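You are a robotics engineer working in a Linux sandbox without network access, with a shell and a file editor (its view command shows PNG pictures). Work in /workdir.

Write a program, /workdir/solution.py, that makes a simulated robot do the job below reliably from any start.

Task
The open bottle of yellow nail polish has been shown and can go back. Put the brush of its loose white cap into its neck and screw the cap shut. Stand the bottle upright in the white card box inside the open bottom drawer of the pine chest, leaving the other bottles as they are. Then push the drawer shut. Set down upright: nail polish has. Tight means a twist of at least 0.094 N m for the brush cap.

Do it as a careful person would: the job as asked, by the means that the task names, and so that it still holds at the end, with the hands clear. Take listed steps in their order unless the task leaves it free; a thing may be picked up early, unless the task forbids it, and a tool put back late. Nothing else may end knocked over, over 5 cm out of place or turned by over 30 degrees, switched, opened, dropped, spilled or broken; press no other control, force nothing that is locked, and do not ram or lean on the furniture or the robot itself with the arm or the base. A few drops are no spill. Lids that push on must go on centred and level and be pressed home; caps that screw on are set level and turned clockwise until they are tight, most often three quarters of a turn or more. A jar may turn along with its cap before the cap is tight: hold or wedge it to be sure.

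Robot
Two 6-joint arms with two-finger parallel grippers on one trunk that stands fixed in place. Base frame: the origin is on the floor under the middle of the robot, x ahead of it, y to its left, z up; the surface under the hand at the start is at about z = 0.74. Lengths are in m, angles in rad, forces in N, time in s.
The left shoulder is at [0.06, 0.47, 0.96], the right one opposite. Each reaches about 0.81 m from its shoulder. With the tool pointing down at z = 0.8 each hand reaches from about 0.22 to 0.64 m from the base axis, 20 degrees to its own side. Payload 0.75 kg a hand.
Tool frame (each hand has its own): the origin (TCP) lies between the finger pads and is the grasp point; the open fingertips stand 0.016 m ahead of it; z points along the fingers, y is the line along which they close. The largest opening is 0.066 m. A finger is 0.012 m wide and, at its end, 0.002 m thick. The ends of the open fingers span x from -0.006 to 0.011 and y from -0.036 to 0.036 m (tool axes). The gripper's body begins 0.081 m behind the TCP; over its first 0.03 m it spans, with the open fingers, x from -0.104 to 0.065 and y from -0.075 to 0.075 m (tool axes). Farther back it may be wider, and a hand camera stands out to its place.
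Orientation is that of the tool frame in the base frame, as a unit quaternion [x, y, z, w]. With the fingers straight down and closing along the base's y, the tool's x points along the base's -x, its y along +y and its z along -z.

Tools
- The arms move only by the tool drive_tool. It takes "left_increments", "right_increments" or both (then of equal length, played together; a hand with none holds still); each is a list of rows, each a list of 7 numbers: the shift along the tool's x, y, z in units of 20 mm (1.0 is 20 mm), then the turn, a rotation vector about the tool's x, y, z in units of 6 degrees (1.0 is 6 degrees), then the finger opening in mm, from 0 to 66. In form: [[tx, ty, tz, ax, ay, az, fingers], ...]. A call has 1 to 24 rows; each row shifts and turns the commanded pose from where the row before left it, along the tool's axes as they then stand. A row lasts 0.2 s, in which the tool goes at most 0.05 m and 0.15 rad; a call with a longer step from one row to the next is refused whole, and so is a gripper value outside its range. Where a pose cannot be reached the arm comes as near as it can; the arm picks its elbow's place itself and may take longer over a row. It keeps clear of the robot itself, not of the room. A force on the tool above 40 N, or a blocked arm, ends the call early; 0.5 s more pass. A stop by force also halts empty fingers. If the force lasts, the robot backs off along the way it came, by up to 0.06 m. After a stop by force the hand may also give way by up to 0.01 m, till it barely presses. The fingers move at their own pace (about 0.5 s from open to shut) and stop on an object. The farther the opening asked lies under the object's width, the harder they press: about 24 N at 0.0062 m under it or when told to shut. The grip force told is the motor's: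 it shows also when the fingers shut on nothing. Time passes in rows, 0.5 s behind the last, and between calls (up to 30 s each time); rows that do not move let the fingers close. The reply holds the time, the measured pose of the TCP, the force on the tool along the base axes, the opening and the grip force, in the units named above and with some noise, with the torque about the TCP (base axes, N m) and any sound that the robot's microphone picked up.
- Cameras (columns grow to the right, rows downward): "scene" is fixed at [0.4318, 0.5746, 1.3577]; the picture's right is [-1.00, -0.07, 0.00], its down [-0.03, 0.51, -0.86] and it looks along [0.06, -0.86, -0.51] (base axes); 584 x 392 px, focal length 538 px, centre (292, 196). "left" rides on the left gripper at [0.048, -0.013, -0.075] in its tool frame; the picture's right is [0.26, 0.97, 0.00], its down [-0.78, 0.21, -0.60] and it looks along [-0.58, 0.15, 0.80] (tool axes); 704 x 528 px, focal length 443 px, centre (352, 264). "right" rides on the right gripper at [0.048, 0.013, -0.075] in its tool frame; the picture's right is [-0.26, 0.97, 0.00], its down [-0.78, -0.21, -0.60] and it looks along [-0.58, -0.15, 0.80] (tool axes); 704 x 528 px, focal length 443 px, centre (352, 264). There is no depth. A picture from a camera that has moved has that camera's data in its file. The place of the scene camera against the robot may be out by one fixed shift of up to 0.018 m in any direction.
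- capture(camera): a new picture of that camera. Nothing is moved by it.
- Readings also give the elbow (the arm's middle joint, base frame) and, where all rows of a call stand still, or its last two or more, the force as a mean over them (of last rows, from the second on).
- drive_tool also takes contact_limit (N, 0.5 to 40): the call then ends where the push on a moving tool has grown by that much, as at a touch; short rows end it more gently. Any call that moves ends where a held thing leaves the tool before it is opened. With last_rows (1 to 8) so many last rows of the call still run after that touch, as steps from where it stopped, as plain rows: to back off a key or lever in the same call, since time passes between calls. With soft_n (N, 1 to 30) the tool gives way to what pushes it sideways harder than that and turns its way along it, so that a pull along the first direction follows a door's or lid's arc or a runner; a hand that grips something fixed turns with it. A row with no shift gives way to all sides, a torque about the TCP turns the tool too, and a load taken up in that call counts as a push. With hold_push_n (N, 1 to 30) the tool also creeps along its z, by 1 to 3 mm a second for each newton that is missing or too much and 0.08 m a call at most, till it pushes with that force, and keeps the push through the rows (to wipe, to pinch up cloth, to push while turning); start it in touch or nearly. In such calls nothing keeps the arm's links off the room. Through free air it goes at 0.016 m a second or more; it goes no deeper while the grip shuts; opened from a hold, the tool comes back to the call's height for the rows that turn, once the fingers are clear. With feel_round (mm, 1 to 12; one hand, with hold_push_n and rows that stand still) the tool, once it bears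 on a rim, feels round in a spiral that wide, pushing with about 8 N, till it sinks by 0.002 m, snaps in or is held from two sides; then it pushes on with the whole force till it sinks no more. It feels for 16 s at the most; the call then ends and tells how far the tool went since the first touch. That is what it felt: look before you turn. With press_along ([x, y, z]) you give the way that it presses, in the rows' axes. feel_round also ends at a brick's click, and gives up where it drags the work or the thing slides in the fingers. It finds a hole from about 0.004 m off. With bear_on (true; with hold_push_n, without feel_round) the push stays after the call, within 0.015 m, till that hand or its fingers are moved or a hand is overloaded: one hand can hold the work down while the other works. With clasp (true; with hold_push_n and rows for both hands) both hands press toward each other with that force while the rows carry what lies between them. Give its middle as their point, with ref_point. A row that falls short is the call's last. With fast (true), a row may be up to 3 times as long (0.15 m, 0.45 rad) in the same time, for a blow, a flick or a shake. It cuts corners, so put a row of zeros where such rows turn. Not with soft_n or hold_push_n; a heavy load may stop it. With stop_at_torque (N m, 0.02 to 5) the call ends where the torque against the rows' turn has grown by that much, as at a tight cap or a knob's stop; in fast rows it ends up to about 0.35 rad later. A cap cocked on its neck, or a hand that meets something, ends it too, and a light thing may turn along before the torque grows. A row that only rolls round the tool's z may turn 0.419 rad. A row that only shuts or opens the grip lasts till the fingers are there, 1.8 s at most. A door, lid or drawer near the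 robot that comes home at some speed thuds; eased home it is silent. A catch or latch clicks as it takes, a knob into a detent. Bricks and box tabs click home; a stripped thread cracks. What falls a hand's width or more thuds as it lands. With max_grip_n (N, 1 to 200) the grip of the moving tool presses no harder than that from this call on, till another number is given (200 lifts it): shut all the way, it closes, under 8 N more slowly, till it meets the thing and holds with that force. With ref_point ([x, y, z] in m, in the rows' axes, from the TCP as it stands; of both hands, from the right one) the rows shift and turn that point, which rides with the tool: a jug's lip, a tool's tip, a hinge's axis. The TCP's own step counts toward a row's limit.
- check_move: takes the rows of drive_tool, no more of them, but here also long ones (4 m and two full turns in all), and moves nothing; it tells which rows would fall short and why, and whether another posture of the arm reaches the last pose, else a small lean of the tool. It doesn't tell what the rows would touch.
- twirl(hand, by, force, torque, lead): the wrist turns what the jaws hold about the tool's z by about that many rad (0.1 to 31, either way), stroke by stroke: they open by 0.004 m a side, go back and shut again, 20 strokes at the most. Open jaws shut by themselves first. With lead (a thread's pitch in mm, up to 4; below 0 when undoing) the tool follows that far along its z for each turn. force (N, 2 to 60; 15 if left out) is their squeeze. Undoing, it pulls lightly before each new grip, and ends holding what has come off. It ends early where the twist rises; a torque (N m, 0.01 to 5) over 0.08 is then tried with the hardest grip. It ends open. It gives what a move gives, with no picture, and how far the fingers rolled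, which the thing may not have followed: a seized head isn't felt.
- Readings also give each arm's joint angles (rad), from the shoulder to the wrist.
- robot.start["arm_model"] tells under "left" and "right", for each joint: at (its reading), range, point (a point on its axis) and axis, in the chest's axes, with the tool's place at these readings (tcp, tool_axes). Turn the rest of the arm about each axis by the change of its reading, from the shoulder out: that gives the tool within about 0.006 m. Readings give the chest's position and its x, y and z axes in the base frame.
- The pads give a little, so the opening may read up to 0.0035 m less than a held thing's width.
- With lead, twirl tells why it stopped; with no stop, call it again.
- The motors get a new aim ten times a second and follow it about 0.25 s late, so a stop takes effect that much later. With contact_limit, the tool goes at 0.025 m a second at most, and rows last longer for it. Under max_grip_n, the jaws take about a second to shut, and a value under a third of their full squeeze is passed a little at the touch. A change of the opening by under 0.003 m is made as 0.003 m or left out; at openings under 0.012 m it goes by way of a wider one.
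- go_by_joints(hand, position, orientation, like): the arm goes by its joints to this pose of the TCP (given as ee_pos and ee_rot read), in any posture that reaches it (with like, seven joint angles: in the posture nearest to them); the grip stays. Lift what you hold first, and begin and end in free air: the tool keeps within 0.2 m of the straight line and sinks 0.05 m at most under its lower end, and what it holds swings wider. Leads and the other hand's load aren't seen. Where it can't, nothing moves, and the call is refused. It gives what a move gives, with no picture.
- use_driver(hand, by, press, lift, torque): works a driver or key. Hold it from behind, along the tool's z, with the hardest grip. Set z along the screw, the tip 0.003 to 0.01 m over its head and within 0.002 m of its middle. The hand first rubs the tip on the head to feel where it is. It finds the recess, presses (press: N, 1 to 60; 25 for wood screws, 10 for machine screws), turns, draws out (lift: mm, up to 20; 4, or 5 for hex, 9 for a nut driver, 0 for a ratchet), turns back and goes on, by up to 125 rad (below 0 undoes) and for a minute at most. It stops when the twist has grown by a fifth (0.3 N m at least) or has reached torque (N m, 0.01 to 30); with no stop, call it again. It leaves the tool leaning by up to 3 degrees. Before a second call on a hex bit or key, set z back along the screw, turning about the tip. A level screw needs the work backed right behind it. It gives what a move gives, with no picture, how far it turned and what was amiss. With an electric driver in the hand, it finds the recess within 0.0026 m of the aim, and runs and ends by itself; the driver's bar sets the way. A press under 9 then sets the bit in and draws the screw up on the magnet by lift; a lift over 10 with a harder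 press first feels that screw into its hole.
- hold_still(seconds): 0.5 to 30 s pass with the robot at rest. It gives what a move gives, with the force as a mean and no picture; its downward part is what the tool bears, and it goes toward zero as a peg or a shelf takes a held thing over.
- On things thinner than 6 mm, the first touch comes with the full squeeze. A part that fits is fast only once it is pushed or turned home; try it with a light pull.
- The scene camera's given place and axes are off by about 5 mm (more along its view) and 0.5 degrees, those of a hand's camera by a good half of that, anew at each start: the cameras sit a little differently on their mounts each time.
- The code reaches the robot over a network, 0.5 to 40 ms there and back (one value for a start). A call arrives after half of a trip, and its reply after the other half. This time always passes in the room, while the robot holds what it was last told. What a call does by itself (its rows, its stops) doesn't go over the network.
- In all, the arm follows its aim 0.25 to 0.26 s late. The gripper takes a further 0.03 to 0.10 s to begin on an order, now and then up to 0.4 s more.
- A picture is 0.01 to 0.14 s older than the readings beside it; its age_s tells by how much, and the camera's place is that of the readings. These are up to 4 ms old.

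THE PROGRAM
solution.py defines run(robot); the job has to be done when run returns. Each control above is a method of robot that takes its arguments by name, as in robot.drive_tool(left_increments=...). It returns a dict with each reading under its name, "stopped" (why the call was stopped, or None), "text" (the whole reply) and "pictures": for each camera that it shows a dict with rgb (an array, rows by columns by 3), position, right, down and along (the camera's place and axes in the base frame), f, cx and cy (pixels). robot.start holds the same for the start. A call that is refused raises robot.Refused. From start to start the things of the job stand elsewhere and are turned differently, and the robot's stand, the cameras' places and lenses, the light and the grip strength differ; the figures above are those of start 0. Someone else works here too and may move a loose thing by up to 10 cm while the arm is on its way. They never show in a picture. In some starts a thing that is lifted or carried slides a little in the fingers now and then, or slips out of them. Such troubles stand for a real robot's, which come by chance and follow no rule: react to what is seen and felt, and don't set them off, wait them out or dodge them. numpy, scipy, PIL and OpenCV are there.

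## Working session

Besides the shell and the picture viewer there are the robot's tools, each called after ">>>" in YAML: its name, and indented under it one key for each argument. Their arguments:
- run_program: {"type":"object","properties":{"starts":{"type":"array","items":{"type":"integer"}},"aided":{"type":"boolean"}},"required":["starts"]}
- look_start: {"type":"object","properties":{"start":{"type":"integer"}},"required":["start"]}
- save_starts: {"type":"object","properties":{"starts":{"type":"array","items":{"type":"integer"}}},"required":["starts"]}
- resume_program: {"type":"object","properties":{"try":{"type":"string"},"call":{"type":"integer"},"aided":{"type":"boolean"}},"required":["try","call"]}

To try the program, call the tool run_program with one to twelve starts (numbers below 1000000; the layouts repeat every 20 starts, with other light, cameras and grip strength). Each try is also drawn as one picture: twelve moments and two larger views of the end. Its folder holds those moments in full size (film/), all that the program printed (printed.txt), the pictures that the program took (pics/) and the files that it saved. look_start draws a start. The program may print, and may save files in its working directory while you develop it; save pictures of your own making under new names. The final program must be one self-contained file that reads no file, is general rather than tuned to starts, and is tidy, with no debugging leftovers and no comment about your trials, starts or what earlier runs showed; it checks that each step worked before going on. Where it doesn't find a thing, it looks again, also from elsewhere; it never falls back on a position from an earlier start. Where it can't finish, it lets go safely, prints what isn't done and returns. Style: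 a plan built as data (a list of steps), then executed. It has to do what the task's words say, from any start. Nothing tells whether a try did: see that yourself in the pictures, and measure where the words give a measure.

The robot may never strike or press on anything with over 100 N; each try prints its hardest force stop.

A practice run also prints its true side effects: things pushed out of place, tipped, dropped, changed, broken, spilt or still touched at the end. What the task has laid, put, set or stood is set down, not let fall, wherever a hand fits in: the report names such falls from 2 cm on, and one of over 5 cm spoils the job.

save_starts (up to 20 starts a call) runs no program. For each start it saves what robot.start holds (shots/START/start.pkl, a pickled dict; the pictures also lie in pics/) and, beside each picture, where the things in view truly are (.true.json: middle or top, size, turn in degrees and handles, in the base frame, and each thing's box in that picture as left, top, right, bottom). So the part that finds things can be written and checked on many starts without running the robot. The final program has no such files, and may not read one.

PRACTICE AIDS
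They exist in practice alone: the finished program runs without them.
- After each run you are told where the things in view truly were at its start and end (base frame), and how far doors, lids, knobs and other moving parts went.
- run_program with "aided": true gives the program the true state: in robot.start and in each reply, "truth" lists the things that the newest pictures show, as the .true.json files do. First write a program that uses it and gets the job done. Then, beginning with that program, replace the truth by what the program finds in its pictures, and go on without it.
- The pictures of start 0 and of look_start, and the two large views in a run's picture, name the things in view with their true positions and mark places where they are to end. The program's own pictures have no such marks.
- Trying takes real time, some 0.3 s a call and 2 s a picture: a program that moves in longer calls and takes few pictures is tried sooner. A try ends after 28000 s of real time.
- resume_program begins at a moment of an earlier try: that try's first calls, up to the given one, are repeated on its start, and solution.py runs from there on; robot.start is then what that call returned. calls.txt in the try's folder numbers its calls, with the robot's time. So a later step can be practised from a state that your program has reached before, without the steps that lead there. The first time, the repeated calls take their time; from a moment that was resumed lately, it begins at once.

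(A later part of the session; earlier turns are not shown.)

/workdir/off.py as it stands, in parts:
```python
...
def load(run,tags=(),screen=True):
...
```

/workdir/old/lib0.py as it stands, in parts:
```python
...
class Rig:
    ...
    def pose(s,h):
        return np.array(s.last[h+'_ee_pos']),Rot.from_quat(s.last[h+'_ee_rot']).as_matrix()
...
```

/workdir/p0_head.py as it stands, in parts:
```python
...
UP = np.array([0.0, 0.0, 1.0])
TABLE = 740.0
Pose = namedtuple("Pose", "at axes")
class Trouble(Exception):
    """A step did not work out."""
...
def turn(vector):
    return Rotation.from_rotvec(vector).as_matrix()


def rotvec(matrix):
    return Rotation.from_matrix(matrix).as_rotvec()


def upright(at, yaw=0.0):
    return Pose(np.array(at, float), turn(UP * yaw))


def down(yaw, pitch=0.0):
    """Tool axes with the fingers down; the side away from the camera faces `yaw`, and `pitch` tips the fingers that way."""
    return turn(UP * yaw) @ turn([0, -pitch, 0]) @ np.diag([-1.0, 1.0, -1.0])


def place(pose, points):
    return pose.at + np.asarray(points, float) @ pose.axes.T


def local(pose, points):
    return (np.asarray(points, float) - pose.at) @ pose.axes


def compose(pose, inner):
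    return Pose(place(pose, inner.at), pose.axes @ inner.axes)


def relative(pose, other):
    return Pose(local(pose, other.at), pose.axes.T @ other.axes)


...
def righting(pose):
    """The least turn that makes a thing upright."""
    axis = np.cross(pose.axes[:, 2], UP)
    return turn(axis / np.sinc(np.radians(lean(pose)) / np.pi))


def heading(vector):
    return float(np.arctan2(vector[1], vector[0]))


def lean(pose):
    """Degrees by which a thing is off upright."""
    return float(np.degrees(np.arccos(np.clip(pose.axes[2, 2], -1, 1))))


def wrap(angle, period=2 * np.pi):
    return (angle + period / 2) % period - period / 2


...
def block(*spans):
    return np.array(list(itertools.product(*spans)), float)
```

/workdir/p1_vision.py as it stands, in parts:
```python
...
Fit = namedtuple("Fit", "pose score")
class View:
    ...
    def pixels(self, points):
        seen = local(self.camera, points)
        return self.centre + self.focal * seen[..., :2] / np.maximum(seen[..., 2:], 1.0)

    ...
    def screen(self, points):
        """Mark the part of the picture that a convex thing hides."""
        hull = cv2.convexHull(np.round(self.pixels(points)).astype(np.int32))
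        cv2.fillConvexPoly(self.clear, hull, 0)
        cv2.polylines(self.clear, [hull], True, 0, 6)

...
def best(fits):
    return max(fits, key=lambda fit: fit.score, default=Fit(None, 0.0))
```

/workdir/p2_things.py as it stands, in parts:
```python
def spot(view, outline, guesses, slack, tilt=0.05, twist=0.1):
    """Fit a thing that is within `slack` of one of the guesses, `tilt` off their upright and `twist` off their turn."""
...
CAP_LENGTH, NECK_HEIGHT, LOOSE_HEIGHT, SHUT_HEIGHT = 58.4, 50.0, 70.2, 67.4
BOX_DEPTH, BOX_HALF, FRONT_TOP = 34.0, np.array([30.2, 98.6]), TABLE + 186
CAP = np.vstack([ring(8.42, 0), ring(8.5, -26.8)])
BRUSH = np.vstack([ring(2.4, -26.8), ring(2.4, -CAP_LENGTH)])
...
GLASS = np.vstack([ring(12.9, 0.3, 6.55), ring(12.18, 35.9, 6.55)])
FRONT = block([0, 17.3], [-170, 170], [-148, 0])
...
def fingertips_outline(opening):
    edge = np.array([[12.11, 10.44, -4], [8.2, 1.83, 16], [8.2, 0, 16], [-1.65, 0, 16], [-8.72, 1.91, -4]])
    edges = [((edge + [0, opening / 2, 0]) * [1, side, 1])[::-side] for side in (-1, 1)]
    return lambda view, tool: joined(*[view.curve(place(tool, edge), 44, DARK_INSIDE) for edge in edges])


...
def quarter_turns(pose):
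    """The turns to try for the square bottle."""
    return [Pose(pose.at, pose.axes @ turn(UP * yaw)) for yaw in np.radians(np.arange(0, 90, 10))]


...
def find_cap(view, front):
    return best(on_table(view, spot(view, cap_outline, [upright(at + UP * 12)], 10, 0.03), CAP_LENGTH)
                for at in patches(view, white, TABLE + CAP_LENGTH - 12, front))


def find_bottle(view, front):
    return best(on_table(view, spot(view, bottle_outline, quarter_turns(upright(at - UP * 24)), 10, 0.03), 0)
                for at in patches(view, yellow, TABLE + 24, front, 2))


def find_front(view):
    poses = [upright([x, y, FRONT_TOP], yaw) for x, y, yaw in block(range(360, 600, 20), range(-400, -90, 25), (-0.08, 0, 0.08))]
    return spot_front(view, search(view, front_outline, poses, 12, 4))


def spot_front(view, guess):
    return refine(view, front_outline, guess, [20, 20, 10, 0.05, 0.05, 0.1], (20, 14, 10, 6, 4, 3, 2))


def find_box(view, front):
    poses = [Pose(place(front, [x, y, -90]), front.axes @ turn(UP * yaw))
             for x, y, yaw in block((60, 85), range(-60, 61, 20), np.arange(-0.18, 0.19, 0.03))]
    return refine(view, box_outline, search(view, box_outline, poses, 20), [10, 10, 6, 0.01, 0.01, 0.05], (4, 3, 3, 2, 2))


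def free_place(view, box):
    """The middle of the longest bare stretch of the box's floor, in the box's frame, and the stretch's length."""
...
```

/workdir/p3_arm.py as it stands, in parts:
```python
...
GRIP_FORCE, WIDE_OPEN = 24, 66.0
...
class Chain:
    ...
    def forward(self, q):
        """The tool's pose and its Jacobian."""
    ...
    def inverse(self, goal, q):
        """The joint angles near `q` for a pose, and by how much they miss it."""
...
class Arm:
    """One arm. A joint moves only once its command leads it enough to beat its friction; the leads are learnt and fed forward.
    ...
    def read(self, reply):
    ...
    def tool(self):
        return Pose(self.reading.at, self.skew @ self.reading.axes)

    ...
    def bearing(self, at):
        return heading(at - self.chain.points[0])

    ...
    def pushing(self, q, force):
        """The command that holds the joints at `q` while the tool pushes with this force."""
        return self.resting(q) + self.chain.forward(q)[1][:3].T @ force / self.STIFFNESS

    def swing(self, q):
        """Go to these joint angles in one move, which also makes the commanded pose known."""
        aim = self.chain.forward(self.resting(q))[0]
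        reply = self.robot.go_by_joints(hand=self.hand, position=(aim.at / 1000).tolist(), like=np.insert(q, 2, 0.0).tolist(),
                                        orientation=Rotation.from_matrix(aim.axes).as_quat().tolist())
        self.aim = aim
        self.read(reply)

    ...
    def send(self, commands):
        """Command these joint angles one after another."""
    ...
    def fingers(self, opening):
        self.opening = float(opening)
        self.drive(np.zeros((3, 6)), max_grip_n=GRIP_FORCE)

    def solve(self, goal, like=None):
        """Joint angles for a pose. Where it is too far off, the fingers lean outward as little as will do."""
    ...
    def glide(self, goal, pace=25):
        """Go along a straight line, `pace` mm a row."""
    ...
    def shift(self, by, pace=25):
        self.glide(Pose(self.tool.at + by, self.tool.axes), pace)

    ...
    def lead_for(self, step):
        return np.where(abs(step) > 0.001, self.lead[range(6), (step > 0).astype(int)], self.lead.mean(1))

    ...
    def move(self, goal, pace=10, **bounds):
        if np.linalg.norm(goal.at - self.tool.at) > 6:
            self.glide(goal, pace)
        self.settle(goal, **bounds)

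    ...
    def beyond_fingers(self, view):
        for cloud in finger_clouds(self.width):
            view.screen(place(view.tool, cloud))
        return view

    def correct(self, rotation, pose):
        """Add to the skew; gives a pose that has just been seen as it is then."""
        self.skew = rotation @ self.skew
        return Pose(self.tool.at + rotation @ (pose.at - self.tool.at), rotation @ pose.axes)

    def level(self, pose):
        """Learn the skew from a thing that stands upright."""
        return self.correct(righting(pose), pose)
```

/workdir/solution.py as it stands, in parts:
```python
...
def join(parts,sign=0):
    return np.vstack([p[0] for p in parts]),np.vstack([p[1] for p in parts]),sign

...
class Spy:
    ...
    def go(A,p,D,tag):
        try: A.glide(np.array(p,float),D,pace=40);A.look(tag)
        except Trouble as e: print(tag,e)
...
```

```bash
cd /workdir && python - <<'EOF'
s=open('/workdir/p3_arm.py').read()
s=s.replace('''        if np.linalg.norm(goal.at - self.tool.at) > 6:
''','''        if np.linalg.norm(goal.at - self.tool.at) > 6 or abs(self.solve(goal) - self.q).max() > 0.05:
''')
open('/workdir/p3_arm.py','w').write(s)
EOF
cat > p4_skills.py <<'EOF'


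# ---------------------------------------------------------------- seeing and handling

CAP_GRIP, BODY_GRIP = 10.0, 33.0            # the grasp point, below the cap's top and above the bottle's foot
CAP_OPENING, BODY_OPENING = 44, 52
HOVER = TABLE + 125                         # from here up the gripper's body passes over the drawer
PARK = {"left": Pose(np.array([280.0, 310, 990]), down(0.6)), "right": Pose(np.array([300.0, -170, 1050]), down(1.57, -0.2))}


class Job:
    """The arms, and what is known of the things."""

    def __init__(self, robot):
        self.arms = self.left, self.right = Arm(robot, "left"), Arm(robot, "right")
        self.worker = self.right
        self.front = self.box = self.berth = self.cap = self.bottle = None
        self.held = None                    # the cap's pose in the hand that holds it


def check(condition, trouble):
    if not condition:
        raise Trouble(trouble)


def sure(fit, name, score=0.55):
    check(fit.score > score, f"the {name} is not seen where it should be")
    return fit.pose


def raised(pose, by):
    return Pose(pose.at + UP * by, pose.axes)


def see_cap(job, view, slack, tilts=(0,)):
    guesses = [Pose(job.cap.at, turn(view.tool.axes[:, 1] * tilt) @ job.cap.axes) for tilt in tilts]
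    job.cap = sure(spot(view, cap_outline, guesses, slack, 0.08, 1e-4), "cap")
    view.screen(place(job.cap, CAP))


def see_held_cap(job, view):
    job.cap = compose(view.tool, job.held)
    see_cap(job, view, 7, (0, -0.12, 0.12))
    job.held = relative(view.tool, job.cap)
    view.screen(place(job.cap, BRUSH))


def see_bottle(job, arm, view, slack, any_turn=False, tilt=0.003):
    guesses = quarter_turns(job.bottle) if any_turn else [job.bottle]
    job.bottle = sure(spot(arm.beyond_fingers(view), bottle_outline, guesses, slack, tilt), "bottle", 0.5)


def see_capped_bottle(job, arm, view):
    """Find the bottle under the cap that has just been seen; gives the height of the two together."""
    job.bottle = Pose(place(job.cap, [0, 0, -LOOSE_HEIGHT + 1]), job.cap.axes)
    see_bottle(job, arm, view, 4, any_turn=True, tilt=0.02)
    return local(job.bottle, job.cap.at)[2]


def hand_cloud(opening):
    """Points on the outside of the gripper, in the tool's frame."""
    sections = [block(xs, np.array([-1, 1]) * (opening / 2 + y), [z]) for xs, y, z in
                (((-2, 8), 2, 16), ((-9, 12), 10, -4), ((-16, 16), 19, -24), ((-25, 25), 28, -60))]
    parts = [block(xs, ys, (z, z - 25, z - 50)) for xs, ys, z in
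             (((-26, 0, 26), range(-75, 76, 15), -81), ((-38, 38), (-30, 0, 30), -81), ((50, 68), (-21, 0, 21), -75),
              (range(-125, -40, 15), (-25, 0, 25), -95))]
    return np.vstack(sections + parts)


def room(job, points, others=()):
    """How far these points are from the drawer, its knob and other things that stand on the table."""
    solids = [(compose(job.front, upright([150, 0, -100])), (150, 170, 100)), (compose(job.front, upright([-20, 0, -56])), 21)]
    solids += [(upright([*thing.at[:2], TABLE]), (14, 14, CAP_LENGTH)) for thing in others]
    return min(np.linalg.norm((abs(local(pose, points)) - half).clip(0), axis=-1).min() for pose, half in solids)


def free_yaw(job, arm, at, opening, others=(), square_to=None):
    """The hand's turn that leaves it most room at a place, if need be with the fingers square to a thing."""
    def merit(roll):
        yaw = arm.bearing(at) - roll
        askew = 0 if square_to is None else abs(wrap(yaw - heading(square_to.axes[:, 0]), np.pi / 2))
        return min(room(job, place(Pose(at, down(yaw)), hand_cloud(opening)), others), 30) - abs(roll) - 30 * askew
    roll = max(np.arange(-2.8, 2.81, 0.04), key=merit)
    return arm.bearing(at) - roll


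def rise(arm, z=HOVER):
    if arm.tool.at[2] < z - 5:
        arm.shift(UP * (z - arm.tool.at[2]), pace=10)


def hover(arm, at, yaw):
    rise(arm)
    arm.glide(Pose(np.array([*at[:2], HOVER]), down(yaw)))


def park(arm):
    rise(arm)
    arm.glide(PARK[arm.hand], pace=40)


def carry_cap(job, arm, top):
    """The tool's pose that has the held cap upright, with its top at this place."""
    cap = compose(arm.tool, job.held)
    axes = righting(cap) @ arm.tool.axes
    return Pose(top - axes @ job.held.at, axes)


def grip_cap(job, arm, yaw, standing=False):
    """Close in on the cap from above, or from around it, and grip it. A cap that stands free shows the true upright."""
    heights = [30, -CAP_GRIP] if arm.tool.at[2] > job.cap.at[2] + 20 else [-CAP_GRIP]
    for height in heights + [-CAP_GRIP] * 3:
        goal = Pose(job.cap.at + UP * height, down(yaw))
        arm.move(goal, **({} if height < 0 else {"across": 2, "along": 4, "degrees": 1.5}))
        see_cap(job, arm.look(), 6)
        if standing:
            check(lean(job.cap) < 6, "the cap leans")
            job.cap = arm.level(job.cap)
        miss = local(arm.tool, job.cap.at) + [0, 0, CAP_GRIP]
        if np.hypot(*miss[:2]) < 0.9 and abs(miss[2]) < 2.2:
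            break
    job.held = relative(arm.tool, job.cap)
    arm.fingers(0)
    check(15 < arm.width < 19, f"the fingers have closed to {arm.width:.1f} mm, not on the cap")


def move_bottle(job, arm, to, capped):
    """Lift the bottle a little by its body and stand it at another place."""
    yaw = free_yaw(job, arm, job.bottle.at + UP * BODY_GRIP, BODY_OPENING, [] if capped else [job.cap], job.bottle)
    arm.fingers(BODY_OPENING)
    hover(arm, job.bottle.at, yaw)
    for slack, height in ((25, 85), (6, BODY_GRIP)):
        view = arm.look()
        if capped:
            see_cap(job, view, slack)
        see_bottle(job, arm, view, slack)
        arm.move(Pose(job.bottle.at + UP * height, down(yaw)), across=1.5, degrees=1.5)
    arm.fingers(0)
    check(22 < arm.width < 33, f"the fingers have closed to {arm.width:.1f} mm, not on the bottle")
    start, way = arm.tool, np.array([*(to - job.bottle.at)[:2], 0])
    arm.move(raised(start, 18), pace=5, across=3, along=3, degrees=2)
    arm.glide(Pose(start.at + way + UP * 18, start.axes), pace=10)
    arm.move(Pose(start.at + way + UP * 2, start.axes), pace=4, across=3, degrees=1.5)
    arm.shift(-UP * 3, pace=2)
    arm.fingers(BODY_OPENING)
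    arm.glide(raised(arm.tool, 50), pace=10)
    job.bottle = Pose(job.bottle.at + way, job.bottle.axes)
    view = arm.look()
    if capped:
        job.cap = Pose(job.cap.at + way, job.cap.axes)
        see_cap(job, view, 8)
    see_bottle(job, arm, view, 8, any_turn=True)


def open_place(job, arms, others=()):
    """The nearest place for the bottle that these arms reach with ease and where a hand can turn all round."""
    places = [at for at in block(range(240, 350, 10), range(-130, 50, 10), [job.bottle.at[2]])
              if is_open(job, at, 15) and all(arm.distance(at) < 570 for arm in arms)
              and all(np.hypot(*(thing.at - at)[:2]) > 70 for thing in others)]
    check(places, "there is no open place on the table")
    return min(places, key=lambda at: np.linalg.norm(at - job.bottle.at))


def is_open(job, at, spare=0):
    return room(job, at + UP * 170) > 148 + spare and 300 + spare < job.right.distance(at) < 560 - spare and at[0] > 200
EOF
cat > p5_steps.py <<'EOF'


# ---------------------------------------------------------------- the steps

def get_ready(job):
    """Park the hands, and find from their own fingertips where their cameras sit."""
    for arm in job.arms:
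        arm.fingers(WIDE_OPEN)
        for aside in (0, -50, 50):
            arm.glide(Pose(PARK[arm.hand].at + [aside, 0, 0], PARK[arm.hand].axes), pace=40)
            view = arm.look()
            fit = refine(view, fingertips_outline(arm.width), view.tool, [9, 9, 9, 1e-5, 1e-5, 1e-5], (30, 20, 10, 5, 3, 2))
            if fit.score > 0.6:
                break
        arm.lens = Pose(local(sure(fit, "fingertip"), view.camera.at), arm.lens.axes)


def look_from(arm, at, yaw, pitch=0.0):
    arm.glide(Pose(np.array(at, float), down(yaw, pitch)), pace=40)
    return arm.beyond_fingers(arm.look())


def find_drawer(job):
    """Two looks at the drawer's front tell its place, and the skew of the right hand."""
    arm = job.right
    for viewpoint in ((390, -330, 1100), 1.57, -0.2), ((330, -260, 1100), 0.0, -0.1), ((340, -400, 1120), 1.2, 0.0):
        fit = find_front(look_from(arm, *viewpoint))
        if fit.score > 0.8:
            break
    job.front, looks = arm.level(sure(fit, "drawer", 0.8)), []
    for along in (-130, 20):
        view = look_from(arm, place(job.front, [-70, along, 140]), 1.57)
        job.front = arm.level(sure(spot_front(view, job.front), "drawer", 0.7))
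        looks.append((arm.tool.at, job.front.at - arm.tool.at))
    (first, seen_first), (second, seen_second) = looks
    job.front = arm.correct(turn(UP * wrap(heading(second - first) - heading(seen_first - seen_second))), job.front)


def find_berth(job):
    """Find the card box, and a free place in it."""
    for x, y in (55, -70), (65, -40), (45, -100):
        view = look_from(job.right, place(job.front, [x, y, 115]), 1.57, -0.05)
        view.screen(place(job.front, FRONT))
        fit = find_box(view, job.front)
        job.berth, length = free_place(view, fit.pose)
        if fit.score > 0.6 and length > 60:
            break
    job.box = sure(fit, "card box", 0.6)
    check(length > 45, "there is no free place in the card box")


def find_things(job):
    """Find the bottle and its cap on the table, and choose the hand for the cap."""
    viewpoints = [(job.right, (300, -170, 1050), 1.57, -0.2), (job.right, (270, -120, 1020), 0.6, -0.1),
                  (job.right, (330, -90, 1000), 2.6, -0.1), (job.right, (300, -300, 1060), 1.57, -0.3),
                  (job.left, (300, 220, 1030), -1.57, -0.2)]
    cap = bottle = Fit(None, 0.0)
    for arm, *viewpoint in viewpoints:
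        view = look_from(arm, *viewpoint)
        cap, bottle = best([cap, find_cap(view, job.front)]), best([bottle, find_bottle(view, job.front)])
        if cap.score > 0.8 and bottle.score > 0.65:
            break
    job.cap, job.bottle = sure(cap, "cap", 0.7), sure(bottle, "bottle")
    job.worker = min(job.arms, key=lambda arm: (arm.distance(job.cap.at) > 595, arm.distance(job.bottle.at) > 580, arm is job.left))
    if job.worker is job.left:
        job.right.glide(Pose(np.array([300.0, -300, 1050]), down(0.6)), pace=40)


def pick_up_cap(job):
    arm = job.worker
    yaw = free_yaw(job, arm, job.cap.at - UP * CAP_GRIP, CAP_OPENING, [job.bottle])
    arm.fingers(CAP_OPENING)
    hover(arm, job.cap.at, yaw)
    see_cap(job, arm.look(), 25)
    job.cap = arm.level(job.cap)
    grip_cap(job, arm, yaw, standing=True)
    rise(arm)
    see_held_cap(job, arm.look())


def insert_brush(job):
    """Lower the cap stage by stage, each time lined up afresh with the neck, and let it settle on the thread."""
    arm = job.worker
    hover(arm, job.bottle.at, free_yaw(job, arm, job.bottle.at + UP * (LOOSE_HEIGHT - CAP_GRIP), CAP_OPENING))
    view = arm.look()
    see_held_cap(job, view)
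    job.bottle = upright(job.bottle.at, heading(job.bottle.axes[:, 0]))
    see_bottle(job, arm, view, 25, any_turn=True)
    for height, allowed in (126, 3.0), (112, 1.0), (102, 0.8), (88, 1.2), (81, 1.0):
        for _ in range(4):
            depth = job.held.at[2]
            arm.move(carry_cap(job, arm, job.bottle.at + UP * height), pace=4, across=allowed / 2, along=2)
            view = arm.look()
            see_held_cap(job, view)
            see_bottle(job, arm, view, 4)
            check(job.held.at[2] > depth - 2.5, "the brush has caught on the neck")
            neck = local(job.cap, place(job.bottle, [0, 0, NECK_HEIGHT]))
            if np.hypot(*neck[:2]) < allowed:
                break
        check(np.hypot(*neck[:2]) < 2 * allowed, "the brush does not line up with the neck")
    arm.glide(carry_cap(job, arm, job.bottle.at + UP * (LOOSE_HEIGHT + 2)), pace=2)
    arm.fingers(CAP_OPENING)
    job.held, job.cap = None, upright(job.bottle.at + UP * (LOOSE_HEIGHT + 2))
    view = arm.look()
    see_cap(job, view, 8)
    height = see_capped_bottle(job, arm, view)
    check(height < LOOSE_HEIGHT + 2, f"the cap sits {height - LOOSE_HEIGHT:.1f} mm too high")


def make_room(job):
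    """Move the bottle to where the right hand can turn all round it."""
    arm = job.worker
    if not is_open(job, job.bottle.at):
        move_bottle(job, arm, open_place(job, {arm, job.right}), capped=True)
    if arm is job.left:
        park(arm)


def screw_down(job):
    """Turn the cap under a light press, stroke by stroke, until the bottle turns along."""
    arm, press = job.right, -UP * 8
    yaw = arm.bearing(job.cap.at) + 2.8
    if np.hypot(*(arm.tool.at - job.cap.at)[:2]) > 8:
        arm.fingers(CAP_OPENING)
        hover(arm, job.cap.at, yaw)
        see_cap(job, arm.look(), 25)
    for _ in range(4):
        grip_cap(job, arm, yaw)
        q = arm.q
        for _ in range(2):
            before = job.bottle
            arm.send([arm.pushing(q, press * part) for part in (0.5, 1, 1)])
            q = arm.roll(q, 2.8, press)
            view = arm.look()
            see_held_cap(job, view)
            height = see_capped_bottle(job, arm, view)
            along = abs(wrap(heading(job.bottle.axes[:, 0]) - heading(before.axes[:, 0]), np.pi / 2))
            seated = along > 0.15 and height < (LOOSE_HEIGHT + SHUT_HEIGHT) / 2
            if seated:
                break
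        arm.send([arm.pushing(arm.q, press * part) for part in (0.5, 0, 0)])
        if seated:
            return
        arm.fingers(CAP_OPENING)
    raise Trouble("the cap does not screw down")


def hold_out(job):
    """Lift the bottle by its cap and offer it, square, to the left hand."""
    arm = job.right
    arm.glide(raised(arm.tool, 15), pace=4)
    view = arm.look()
    see_held_cap(job, view)
    check(see_capped_bottle(job, arm, view) < LOOSE_HEIGHT, "the bottle has not come up with the cap")
    rise(arm)
    at, square = np.array([300.0, 0, 950]), arm.yaw - heading(job.bottle.axes[:, 0])
    goal = Pose(at, down(2.4 + wrap(square - 2.4, np.pi / 2)))
    arm.glide(goal)
    arm.settle(goal, across=3, along=4, degrees=1)
    view = arm.look()
    see_held_cap(job, view)
    see_capped_bottle(job, arm, view)


def hold_body(job):
    """The left hand takes the bottle's body from the side."""
    arm, axes = job.left, down(np.pi / 2, -np.pi / 2)
    beside = lambda y, z=0: Pose(job.bottle.at + [0, 6 + y, 17 + z], axes)
    arm.skew = np.eye(3)
    arm.swing(arm.solve(beside(120, 25), like=(0.8, 0.5, 2.1, -0.8, -1.2, -2.8)))
    for slack, distance, above in (25, 90, 25), (8, 40, 5):
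        arm.move(beside(distance, above), across=3, along=3, degrees=1.5)
        see_bottle(job, arm, arm.look(), slack, tilt=0.05)
        job.bottle = arm.level(job.bottle)
    arm.move(beside(0), across=0.8, degrees=1)
    arm.fingers(0)
    check(23 < arm.width < 27, f"the left fingers have closed to {arm.width:.1f} mm, not on the bottle")


def tighten(job):
    """Turn on until the twist has stayed high over several steps: then the fingers slip on the cap."""
    arm, twists = job.right, []
    q = arm.q
    while q[5] < 2.9:
        q = arm.roll(q, 0.1)
        twists.append(arm.torque[2])
        if len(twists) >= 5 and min(twists[-3:]) > 0.17:
            return
    raise Trouble("the cap does not get tight")


def take_back(job):
    """Grip the cap afresh, turned as the box needs it, and let the left hand go."""
    arm = job.right
    arm.fingers(CAP_OPENING)
    see_cap(job, arm.look(), 8)
    grip_cap(job, arm, np.pi)
    job.left.fingers(WIDE_OPEN)
    job.left.shift(np.array([0, 120, 25.0]), pace=15)
    job.left.skew = np.eye(3)
    job.left.swing(job.left.solve(PARK["left"], like=(-0.6, 0, 2, 0, 1.2, -1.2)))
    view = arm.look()
    see_held_cap(job, view)
    check(see_capped_bottle(job, arm, view) < SHUT_HEIGHT + 1.5, "the cap is not shut")


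def stand_in_box(job):
    arm = job.right
    over = lambda height: carry_cap(job, arm, place(job.box, job.berth) + UP * (SHUT_HEIGHT + height))
    goals = [over(height) for height in (160,)]
    rise(arm, goals[0].at[2])
    axes = arm.tool.axes
    for height, slack in (160, 8), (90, 5), (45, 4), (10, 0):
        top = place(job.box, job.berth) + UP * (SHUT_HEIGHT + height)
        arm.move(Pose(top - axes @ job.held.at, axes), pace=20 if height > 100 else 6, across=2, along=2.5, degrees=1.2)
        view = arm.look()
        see_held_cap(job, view)
        view.screen(place(job.cap, GLASS - UP * SHUT_HEIGHT))
        if slack:
            fit = spot(arm.beyond_fingers(view), box_outline, [job.box], slack, 0.005, 0.02)
            job.box = fit.pose if fit.score > 0.5 else job.box
    arm.glide(over(-2), pace=2)
    arm.fingers(30)
    job.held, job.cap = None, upright(place(job.box, job.berth) + UP * SHUT_HEIGHT)
    arm.glide(raised(arm.tool, 60), pace=5)
    see_cap(job, arm.look(), 8)
    check(lean(job.cap) < 5 and all(abs(local(job.box, job.cap.at) - [0, 0, SHUT_HEIGHT - BOX_DEPTH]) < [18, 85, 5]),
          "the bottle does not stand in the box")
    rise(arm, FRONT_TOP + 70)


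def shut_drawer(job):
    arm = job.right
    arm.glide(Pose(place(job.front, [-110, -60, 90]), down(0)), pace=40)
    arm.fingers(0)
    axes, way = down(heading(job.front.axes[:, 0]), 1.4), job.front.axes[:, 0]
    start = place(job.front, [-45, -65, -45])
    arm.swing(arm.solve(Pose(start - way * 20 + UP * 60, axes), like=(0.6, 0.6, 2.5, 0.8, -1.4, 0)))
    arm.move(Pose(start, axes), across=3, along=3, degrees=2)
    arm.look()
    q = arm.q
    for pushed in range(8, 340, 8):
        before = arm.tool.at
        path = [q := arm.chain.inverse(Pose(start + way * (pushed - back), arm.skew.T @ axes), q)[0] for back in (6, 4, 2, 0)]
        arm.send([step + arm.lead_for(np.sign(path[-1] - path[0])) for step in path])
        print(pushed, arm.tool.at - start, arm.force)
        if (arm.tool.at - before) @ way < 2 and -arm.force @ way > 28:
            break
    arm.shift(-way * 120, pace=10)
    arm.fingers(WIDE_OPEN)
    arm.look()
    arm.shift(UP * 100 - way * 60)
    arm.look()


Step = namedtuple("Step", "name act")
PLAN = [
    Step("get the hands ready", get_ready),
    Step("find the drawer", find_drawer),
    Step("find a place in the card box", find_berth),
    Step("find the bottle and its cap", find_things),
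    Step("pick up the cap", pick_up_cap),
    Step("put the brush into the neck", insert_brush),
    Step("make room around the bottle", make_room),
    Step("screw the cap down", screw_down),
    Step("lift the bottle", hold_out),
    Step("hold the bottle with the left hand", hold_body),
    Step("tighten the cap", tighten),
    Step("take the bottle back", take_back),
    Step("stand the bottle in the card box", stand_in_box),
    Step("push the drawer shut", shut_drawer),
]


def execute(job, first=0):
    for step in PLAN[first:]:
        step.act(job)


def run(robot):
    execute(Job(robot))
EOF
cat > dev.py <<'EOF'


# ======== dev harness
import pickle,sys,io,traceback
np.set_printoptions(precision=1,suppress=True,linewidth=220)
LOG=[];NCALL=[0];SPY=[None];CUR=['']
def truth(T,name):
    o=[o for o in T or [] if o['name']==name and 'centre' in o and o['size'][2]<0.06 and (o['centre'][0]<460e-3 and abs(o['centre'][1])<0.3 and o['centre'][2]<.8 or o['centre'][2]>.86 or o['centre'][0]<.42 and abs(o['centre'][1])<0.3)]
    return o[0] if o else None
def tr(T): return ' '.join('%s%s y%s t%s'%(n,(np.array(o['centre'])*1000).astype(int),o['yaw'],o['tilt']) for n,o in(('B',truth(T,'nail polish bottle')),('C',truth(T,'brush cap'))) if o)
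_look=Arm.look
def look(s):
    v=_look(s);r=s.robot.last;v.truth=r.get('truth');pic=dict(r['pictures'][s.hand]);pic['rgb']=cv2.imencode('.png',pic['rgb'])[1].tobytes();v.fits=[]
    LOG.append(dict(tag=f'{CUR[0]}.{len(LOG)}',hand=s.hand,pic=pic,pos=v.camera.at,axes=v.camera.axes,tool=v.tool.axes,tcp=v.tool.at,E=s.skew,truth=v.truth,width=s.width,q=s.q,cam=s.lens.at,fits=v.fits))
    print(f' look {len(LOG)-1} call {NCALL[0]} {s.hand[0]}',s.tool.at,'yaw %.0f w %.1f skew'%(np.degrees(s.yaw),s.width),np.degrees(rotvec(s.skew)),'F',s.force,'Tz %.2f'%s.torque[2],'|',tr(v.truth))
    return v
Arm.look=look
_refine=refine
def refine(view,outline,guess,*a,**k):
    f=_refine(view,outline,guess,*a,**k)
    if hasattr(view,'fits'):
        n=outline.__name__.split('_')[0];view.fits.append((n,tuple(f.pose),f.score,view.pixels(outline(view,f.pose)[0]),tuple(guess)))
        if f.score>.3 or 'find' not in CUR[0]: print(f'   {n} {f.score:.2f}',f.pose.at,'rel',local(view.tool,f.pose.at),'lean %.1f yaw %.0f'%(lean(f.pose),np.degrees(heading(f.pose.axes[:,0]))))
    return f
_settle=Arm.settle
def settle(s,goal,*a,**k):
    n=NCALL[0];e=goal.at-s.tool.at;_settle(s,goal,*a,**k);print('  settle',NCALL[0]-n,e,'->',goal.at-s.tool.at,(s.lead.ravel()*1000).round().astype(int))
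Arm.settle=settle
_roll=Arm.roll
def roll(s,*a,**k):
    q=_roll(s,*a,**k);print('  roll lag %.0f Tz %.2f w %.1f'%(1000*(q[5]-s.q[5]),s.torque[2],s.width),s.force,tr(s.robot.last.get('truth')));return q
Arm.roll=roll
class Spy:
    def __init__(s,r): s.r=r;s.start=r.start;s.Refused=r.Refused;s.last=r.start
    def __getattr__(s,n):
        def f(**k):
            NCALL[0]+=1;s.last=getattr(s.r,n)(**k)
            if s.last.get('stopped'): print('STOP',s.last['stopped'][:250])
            for l in s.last['text'].split('\n'):
                if 'sound' in l or 'heard' in l: print('SOUND',l)
            return s.last
        return f
class Pk(pickle.Pickler):
    def persistent_id(s,o):
        if isinstance(o,Spy): return 'robot'
        if isinstance(o,type) and o in(Job,Arm,Chain,Pose,Fit): return o.__name__
class Un(pickle.Unpickler):
    def persistent_load(s,n): return SPY[0] if n=='robot' else globals()[n]
def wrapped(i,step):
    def act(job):
        CUR[0]=step.act.__name__;print(f'== {i} {step.name}: call {NCALL[0]} t {SPY[0].last["clock"]}')
        with open(f'job{NCALL[0]}.pkl','wb') as f: Pk(f).dump((i,job))
        return step.act(job)
    return step._replace(act=act)
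PLAN=[wrapped(i,s) for i,s in enumerate(PLAN)]
_run=run
def run(robot):
    SPY[0]=Spy(robot)
    try:
        if RESUME:
            NCALL[0]=int(RESUME[1]);i,job=Un(open(f'/workdir/runs/{RESUME[0]}/job{RESUME[1]}.pkl','rb')).load()
            for a in job.arms: a.aim=None
            execute(job,i)
        else: _run(SPY[0])
    except Exception: traceback.print_exc(file=sys.stdout)
    finally: pickle.dump(LOG,open('log.pkl','wb'));print('END call',NCALL[0],'t',SPY[0].last['clock'])
EOF
cat > mk.sh <<'EOF'
#!/bin/bash
# mk.sh [final | RUN CALL]
cd /workdir; cat p0_head.py p1_vision.py p2_things.py p3_arm.py p4_skills.py p5_steps.py > solution.py
if [ "$1" != final ]; then cat dev.py >> solution.py; if [ -n "$2" ]; then echo "RESUME=('$1',$2)" >> solution.py; else echo "RESUME=None" >> solution.py; fi; fi
python -c "import ast;ast.parse(open('solution.py').read())"
EOF
chmod +x mk.sh; ./mk.sh
python - <<'EOF'
import pickle
exec(open('/workdir/solution.py').read())
class R: start=pickle.load(open('/workdir/shots/0/start.pkl','rb'))
J=Job(R);L=J.left
q0=L.solve(PARK['left']);q1=L.solve(Pose(np.array([300,126,935.]),down(np.pi/2,-np.pi/2)),like=(0.8, 0.5, 2.1, -0.8, -1.2, -2.8));np.set_printoptions(precision=2)
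print(q0,q1)
for t in np.linspace(0,1,11):
    T=L.chain.forward(q0+(q1-q0)*t)[0];P=place(T,hand_cloud(66));print(T.at,P.min(0),P.max(0))
A=J.right
for x,y in((430,-263),(380,-313),(430,-363)):
    q0=A.solve(Pose(np.array([x-65,y+5,1016.]),down(0)));q1=A.solve(Pose(np.array([x-20,y,941.]),down(0,1.4)),like=(0.6, 0.6, 2.5, 0.8, -1.4, 0));print(q0,q1)
    for t in np.linspace(0,1,6):
        T=A.chain.forward(q0+(q1-q0)*t)[0];P=place(T,hand_cloud(0));print(T.at,P.min(0),P.max(0))
    print([A.chain.inverse(Pose(np.array([x+d,y,881.]),down(0,1.4)),q1) for d in (0,300)])
EOF
```

```text
[ 0.63 -0.26  2.08  0.    1.32  1.23] [ 0.54  0.39  2.37 -1.06 -1.38 -2.82]
[280. 310. 990.] [212.02 233.42 974.  ] [ 397.28  401.21 1135.  ]
[330.04 299.63 967.57] [236.36 223.74 948.3 ] [ 436.2   381.51 1134.9 ]
[373.79 285.96 951.82] [261.25 213.46 932.64] [ 455.66  375.66 1134.22]
[408.25 267.1  941.11] [277.44 179.04 914.72] [ 444.87  359.76 1128.65]
[430.83 242.78 933.62] [290.69 149.07 900.01] [ 468.47  347.05 1106.  ]
[439.65 214.39 927.91] [280.06 141.49 890.12] [ 476.03  332.48 1072.7 ]
[433.88 184.73 923.38] [246.47 148.64 885.27] [ 459.36  315.08 1059.03]
[414.08 157.49 920.46] [231.11 124.65 882.3 ] [ 437.84  307.72 1046.66]
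[382.43 136.55 920.39] [229.13 106.03 842.43] [ 418.89  288.11 1024.83]
[342.69 125.29 924.79] [240.86 101.11 815.74] [ 405.92  282.43 1015.14]
[300. 126. 935.] [225. 110. 810.] [ 375.  271. 1003.]
[0.61 0.05 1.66 0.   1.43 0.61] [ 0.93  0.21  2.46  1.06 -1.14 -0.42]
[ 365. -258. 1016.] [ 297. -333. 1000.] [ 490. -183. 1161.]
[ 377.06 -174.67  971.47] [ 288.51 -291.7   954.35] [ 489.02 -128.1  1139.36]
[ 390.93 -125.28  949.07] [ 280.62 -260.4   932.26] [ 476.36 -103.93 1128.18]
[ 410.2  -125.71  936.3 ] [ 277.94 -261.34  920.65] [ 451.16 -104.14 1116.92]
[ 422.45 -177.12  930.08] [ 279.1  -294.43  894.69] [ 437.51 -130.22 1103.91]
[ 410. -263.  941.] [ 274.45 -338.    886.74] [ 426.11 -188.   1088.83]
[(array([ 0.87,  0.46,  2.4 ,  0.93, -1.22, -0.23]), np.float64(0.0001005573921263984)), (array([ 0.41,  0.92,  1.28,  0.78, -0.6 , -0.61]), np.float64(0.0009203595371550253))]
[ 0.57 -0.18  1.91  0.    1.4   0.56] [ 0.99  0.07  2.71  1.08 -1.21 -0.33]
[ 315. -308. 1016.] [ 247. -383. 1000.] [ 440. -233. 1161.]
[ 329.49 -223.57  968.66] [ 240.62 -339.35  951.52] [ 440.97 -176.22 1136.44]
[ 343.08 -174.66  942.72] [ 232.42 -307.51  925.85] [ 428.47 -151.11 1121.51]
[ 360.71 -176.71  927.03] [ 228.14 -310.16  911.15] [ 402.68 -151.   1108.56]
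[ 371.52 -229.23  921.93] [ 227.87 -343.85  889.33] [ 386.52 -179.34 1097.96]
[ 360. -313.  941.] [ 224.45 -388.    886.74] [ 376.11 -238.   1088.83]
[(array([ 0.91,  0.4 ,  2.65,  0.92, -1.34, -0.08]), np.float64(0.00011240593553680253)), (array([ 0.35,  0.76,  1.65,  0.54, -0.73, -0.36]), np.float64(3.877423627460873e-05))]
[ 0.35 -0.1   1.84  0.    1.41  0.35] [ 0.61  0.07  2.71  0.68 -1.11 -0.23]
[ 365. -358. 1016.] [ 297. -433. 1000.] [ 490. -283. 1161.]
[ 398.51 -302.31  964.57] [ 301.83 -405.19  947.01] [ 500.71 -244.63 1138.02]
[ 421.59 -269.73  933.65] [ 301.14 -385.57  916.  ] [ 491.08 -226.38 1121.69]
[ 434.82 -271.29  919.16] [ 297.06 -387.61  902.63] [ 461.21 -226.31 1108.36]
[ 433.16 -306.53  920.28] [ 289.36 -408.7   888.34] [ 448.43 -247.16 1097.53]
[ 410. -363.  941.] [ 274.45 -438.    886.74] [ 426.11 -288.   1088.83]
[(array([ 0.55,  0.4 ,  2.64,  0.57, -1.31, -0.06]), np.float64(9.481904490321816e-05)), (array([ 0.22,  0.84,  1.47,  0.4 , -0.6 , -0.3 ]), np.float64(0.0007394952280529522))]
```

```bash
cd /workdir && python -c "
from off import *
seen={}
for s in range(20):
  import glob
  k=None
  for f in sorted(glob.glob(f'shots/{s}/pics/*.true.json'),reverse=True):
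    T=json.load(open(f))['things']
    if k is None: k=np.array([o for o in T if o['name']=='bottom drawer'][0]['handles'][0])*1000-[455,-248,870]
    for o in T:
        if 'foot_top_z' in o and o['foot_top_z'][0]<.76:
            c=np.round((np.array(o['centre'])*1000-k)/5)*5
            if not(c[0]<430 and abs(c[1])<150 and o['name'] in('nail polish bottle',)): seen[(o['name'],c[0],c[1])]=(o['size'],o['foot_top_z'])
for k,v in sorted(seen.items(),key=lambda a:a[0][2]): print(k[0],int(k[1]),int(k[2]),v)
"
```

```text
brush cap 330 0 ([0.018, 0.018, 0.058], [0.74, 0.798])
swatch plate 450 40 ([0.085, 0.04, 0.01], [0.74, 0.75])
buffing block 530 40 ([0.09, 0.025, 0.025], [0.74, 0.765])
nail dryer 570 240 ([0.132, 0.173, 0.124], [0.74, 0.863])
```

```bash
cd /workdir && python - <<'EOF'
s=open('p5_steps.py').read()
s=s.replace("arm.swing(arm.solve(beside(120, 25), like","arm.swing(arm.solve(beside(140, 60), like")
s=s.replace("job.left.shift(np.array([0, 120, 25.0]), pace=15)","job.left.shift(np.array([0, 60, 0.0]), pace=15)\n    job.left.shift(np.array([0, 80, 60.0]))")
s=s.replace("like=(-0.6, 0, 2, 0, 1.2, -1.2)","like=(0.6, -0.3, 2.1, 0, 1.3, 1.2)")
s=s.replace("Pose(start - way * 20 + UP * 60, axes)","Pose(start - way * 30 + UP * 120, axes)")
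open('p5_steps.py','w').write(s)
EOF
./mk.sh
```

```text
(no output)
```

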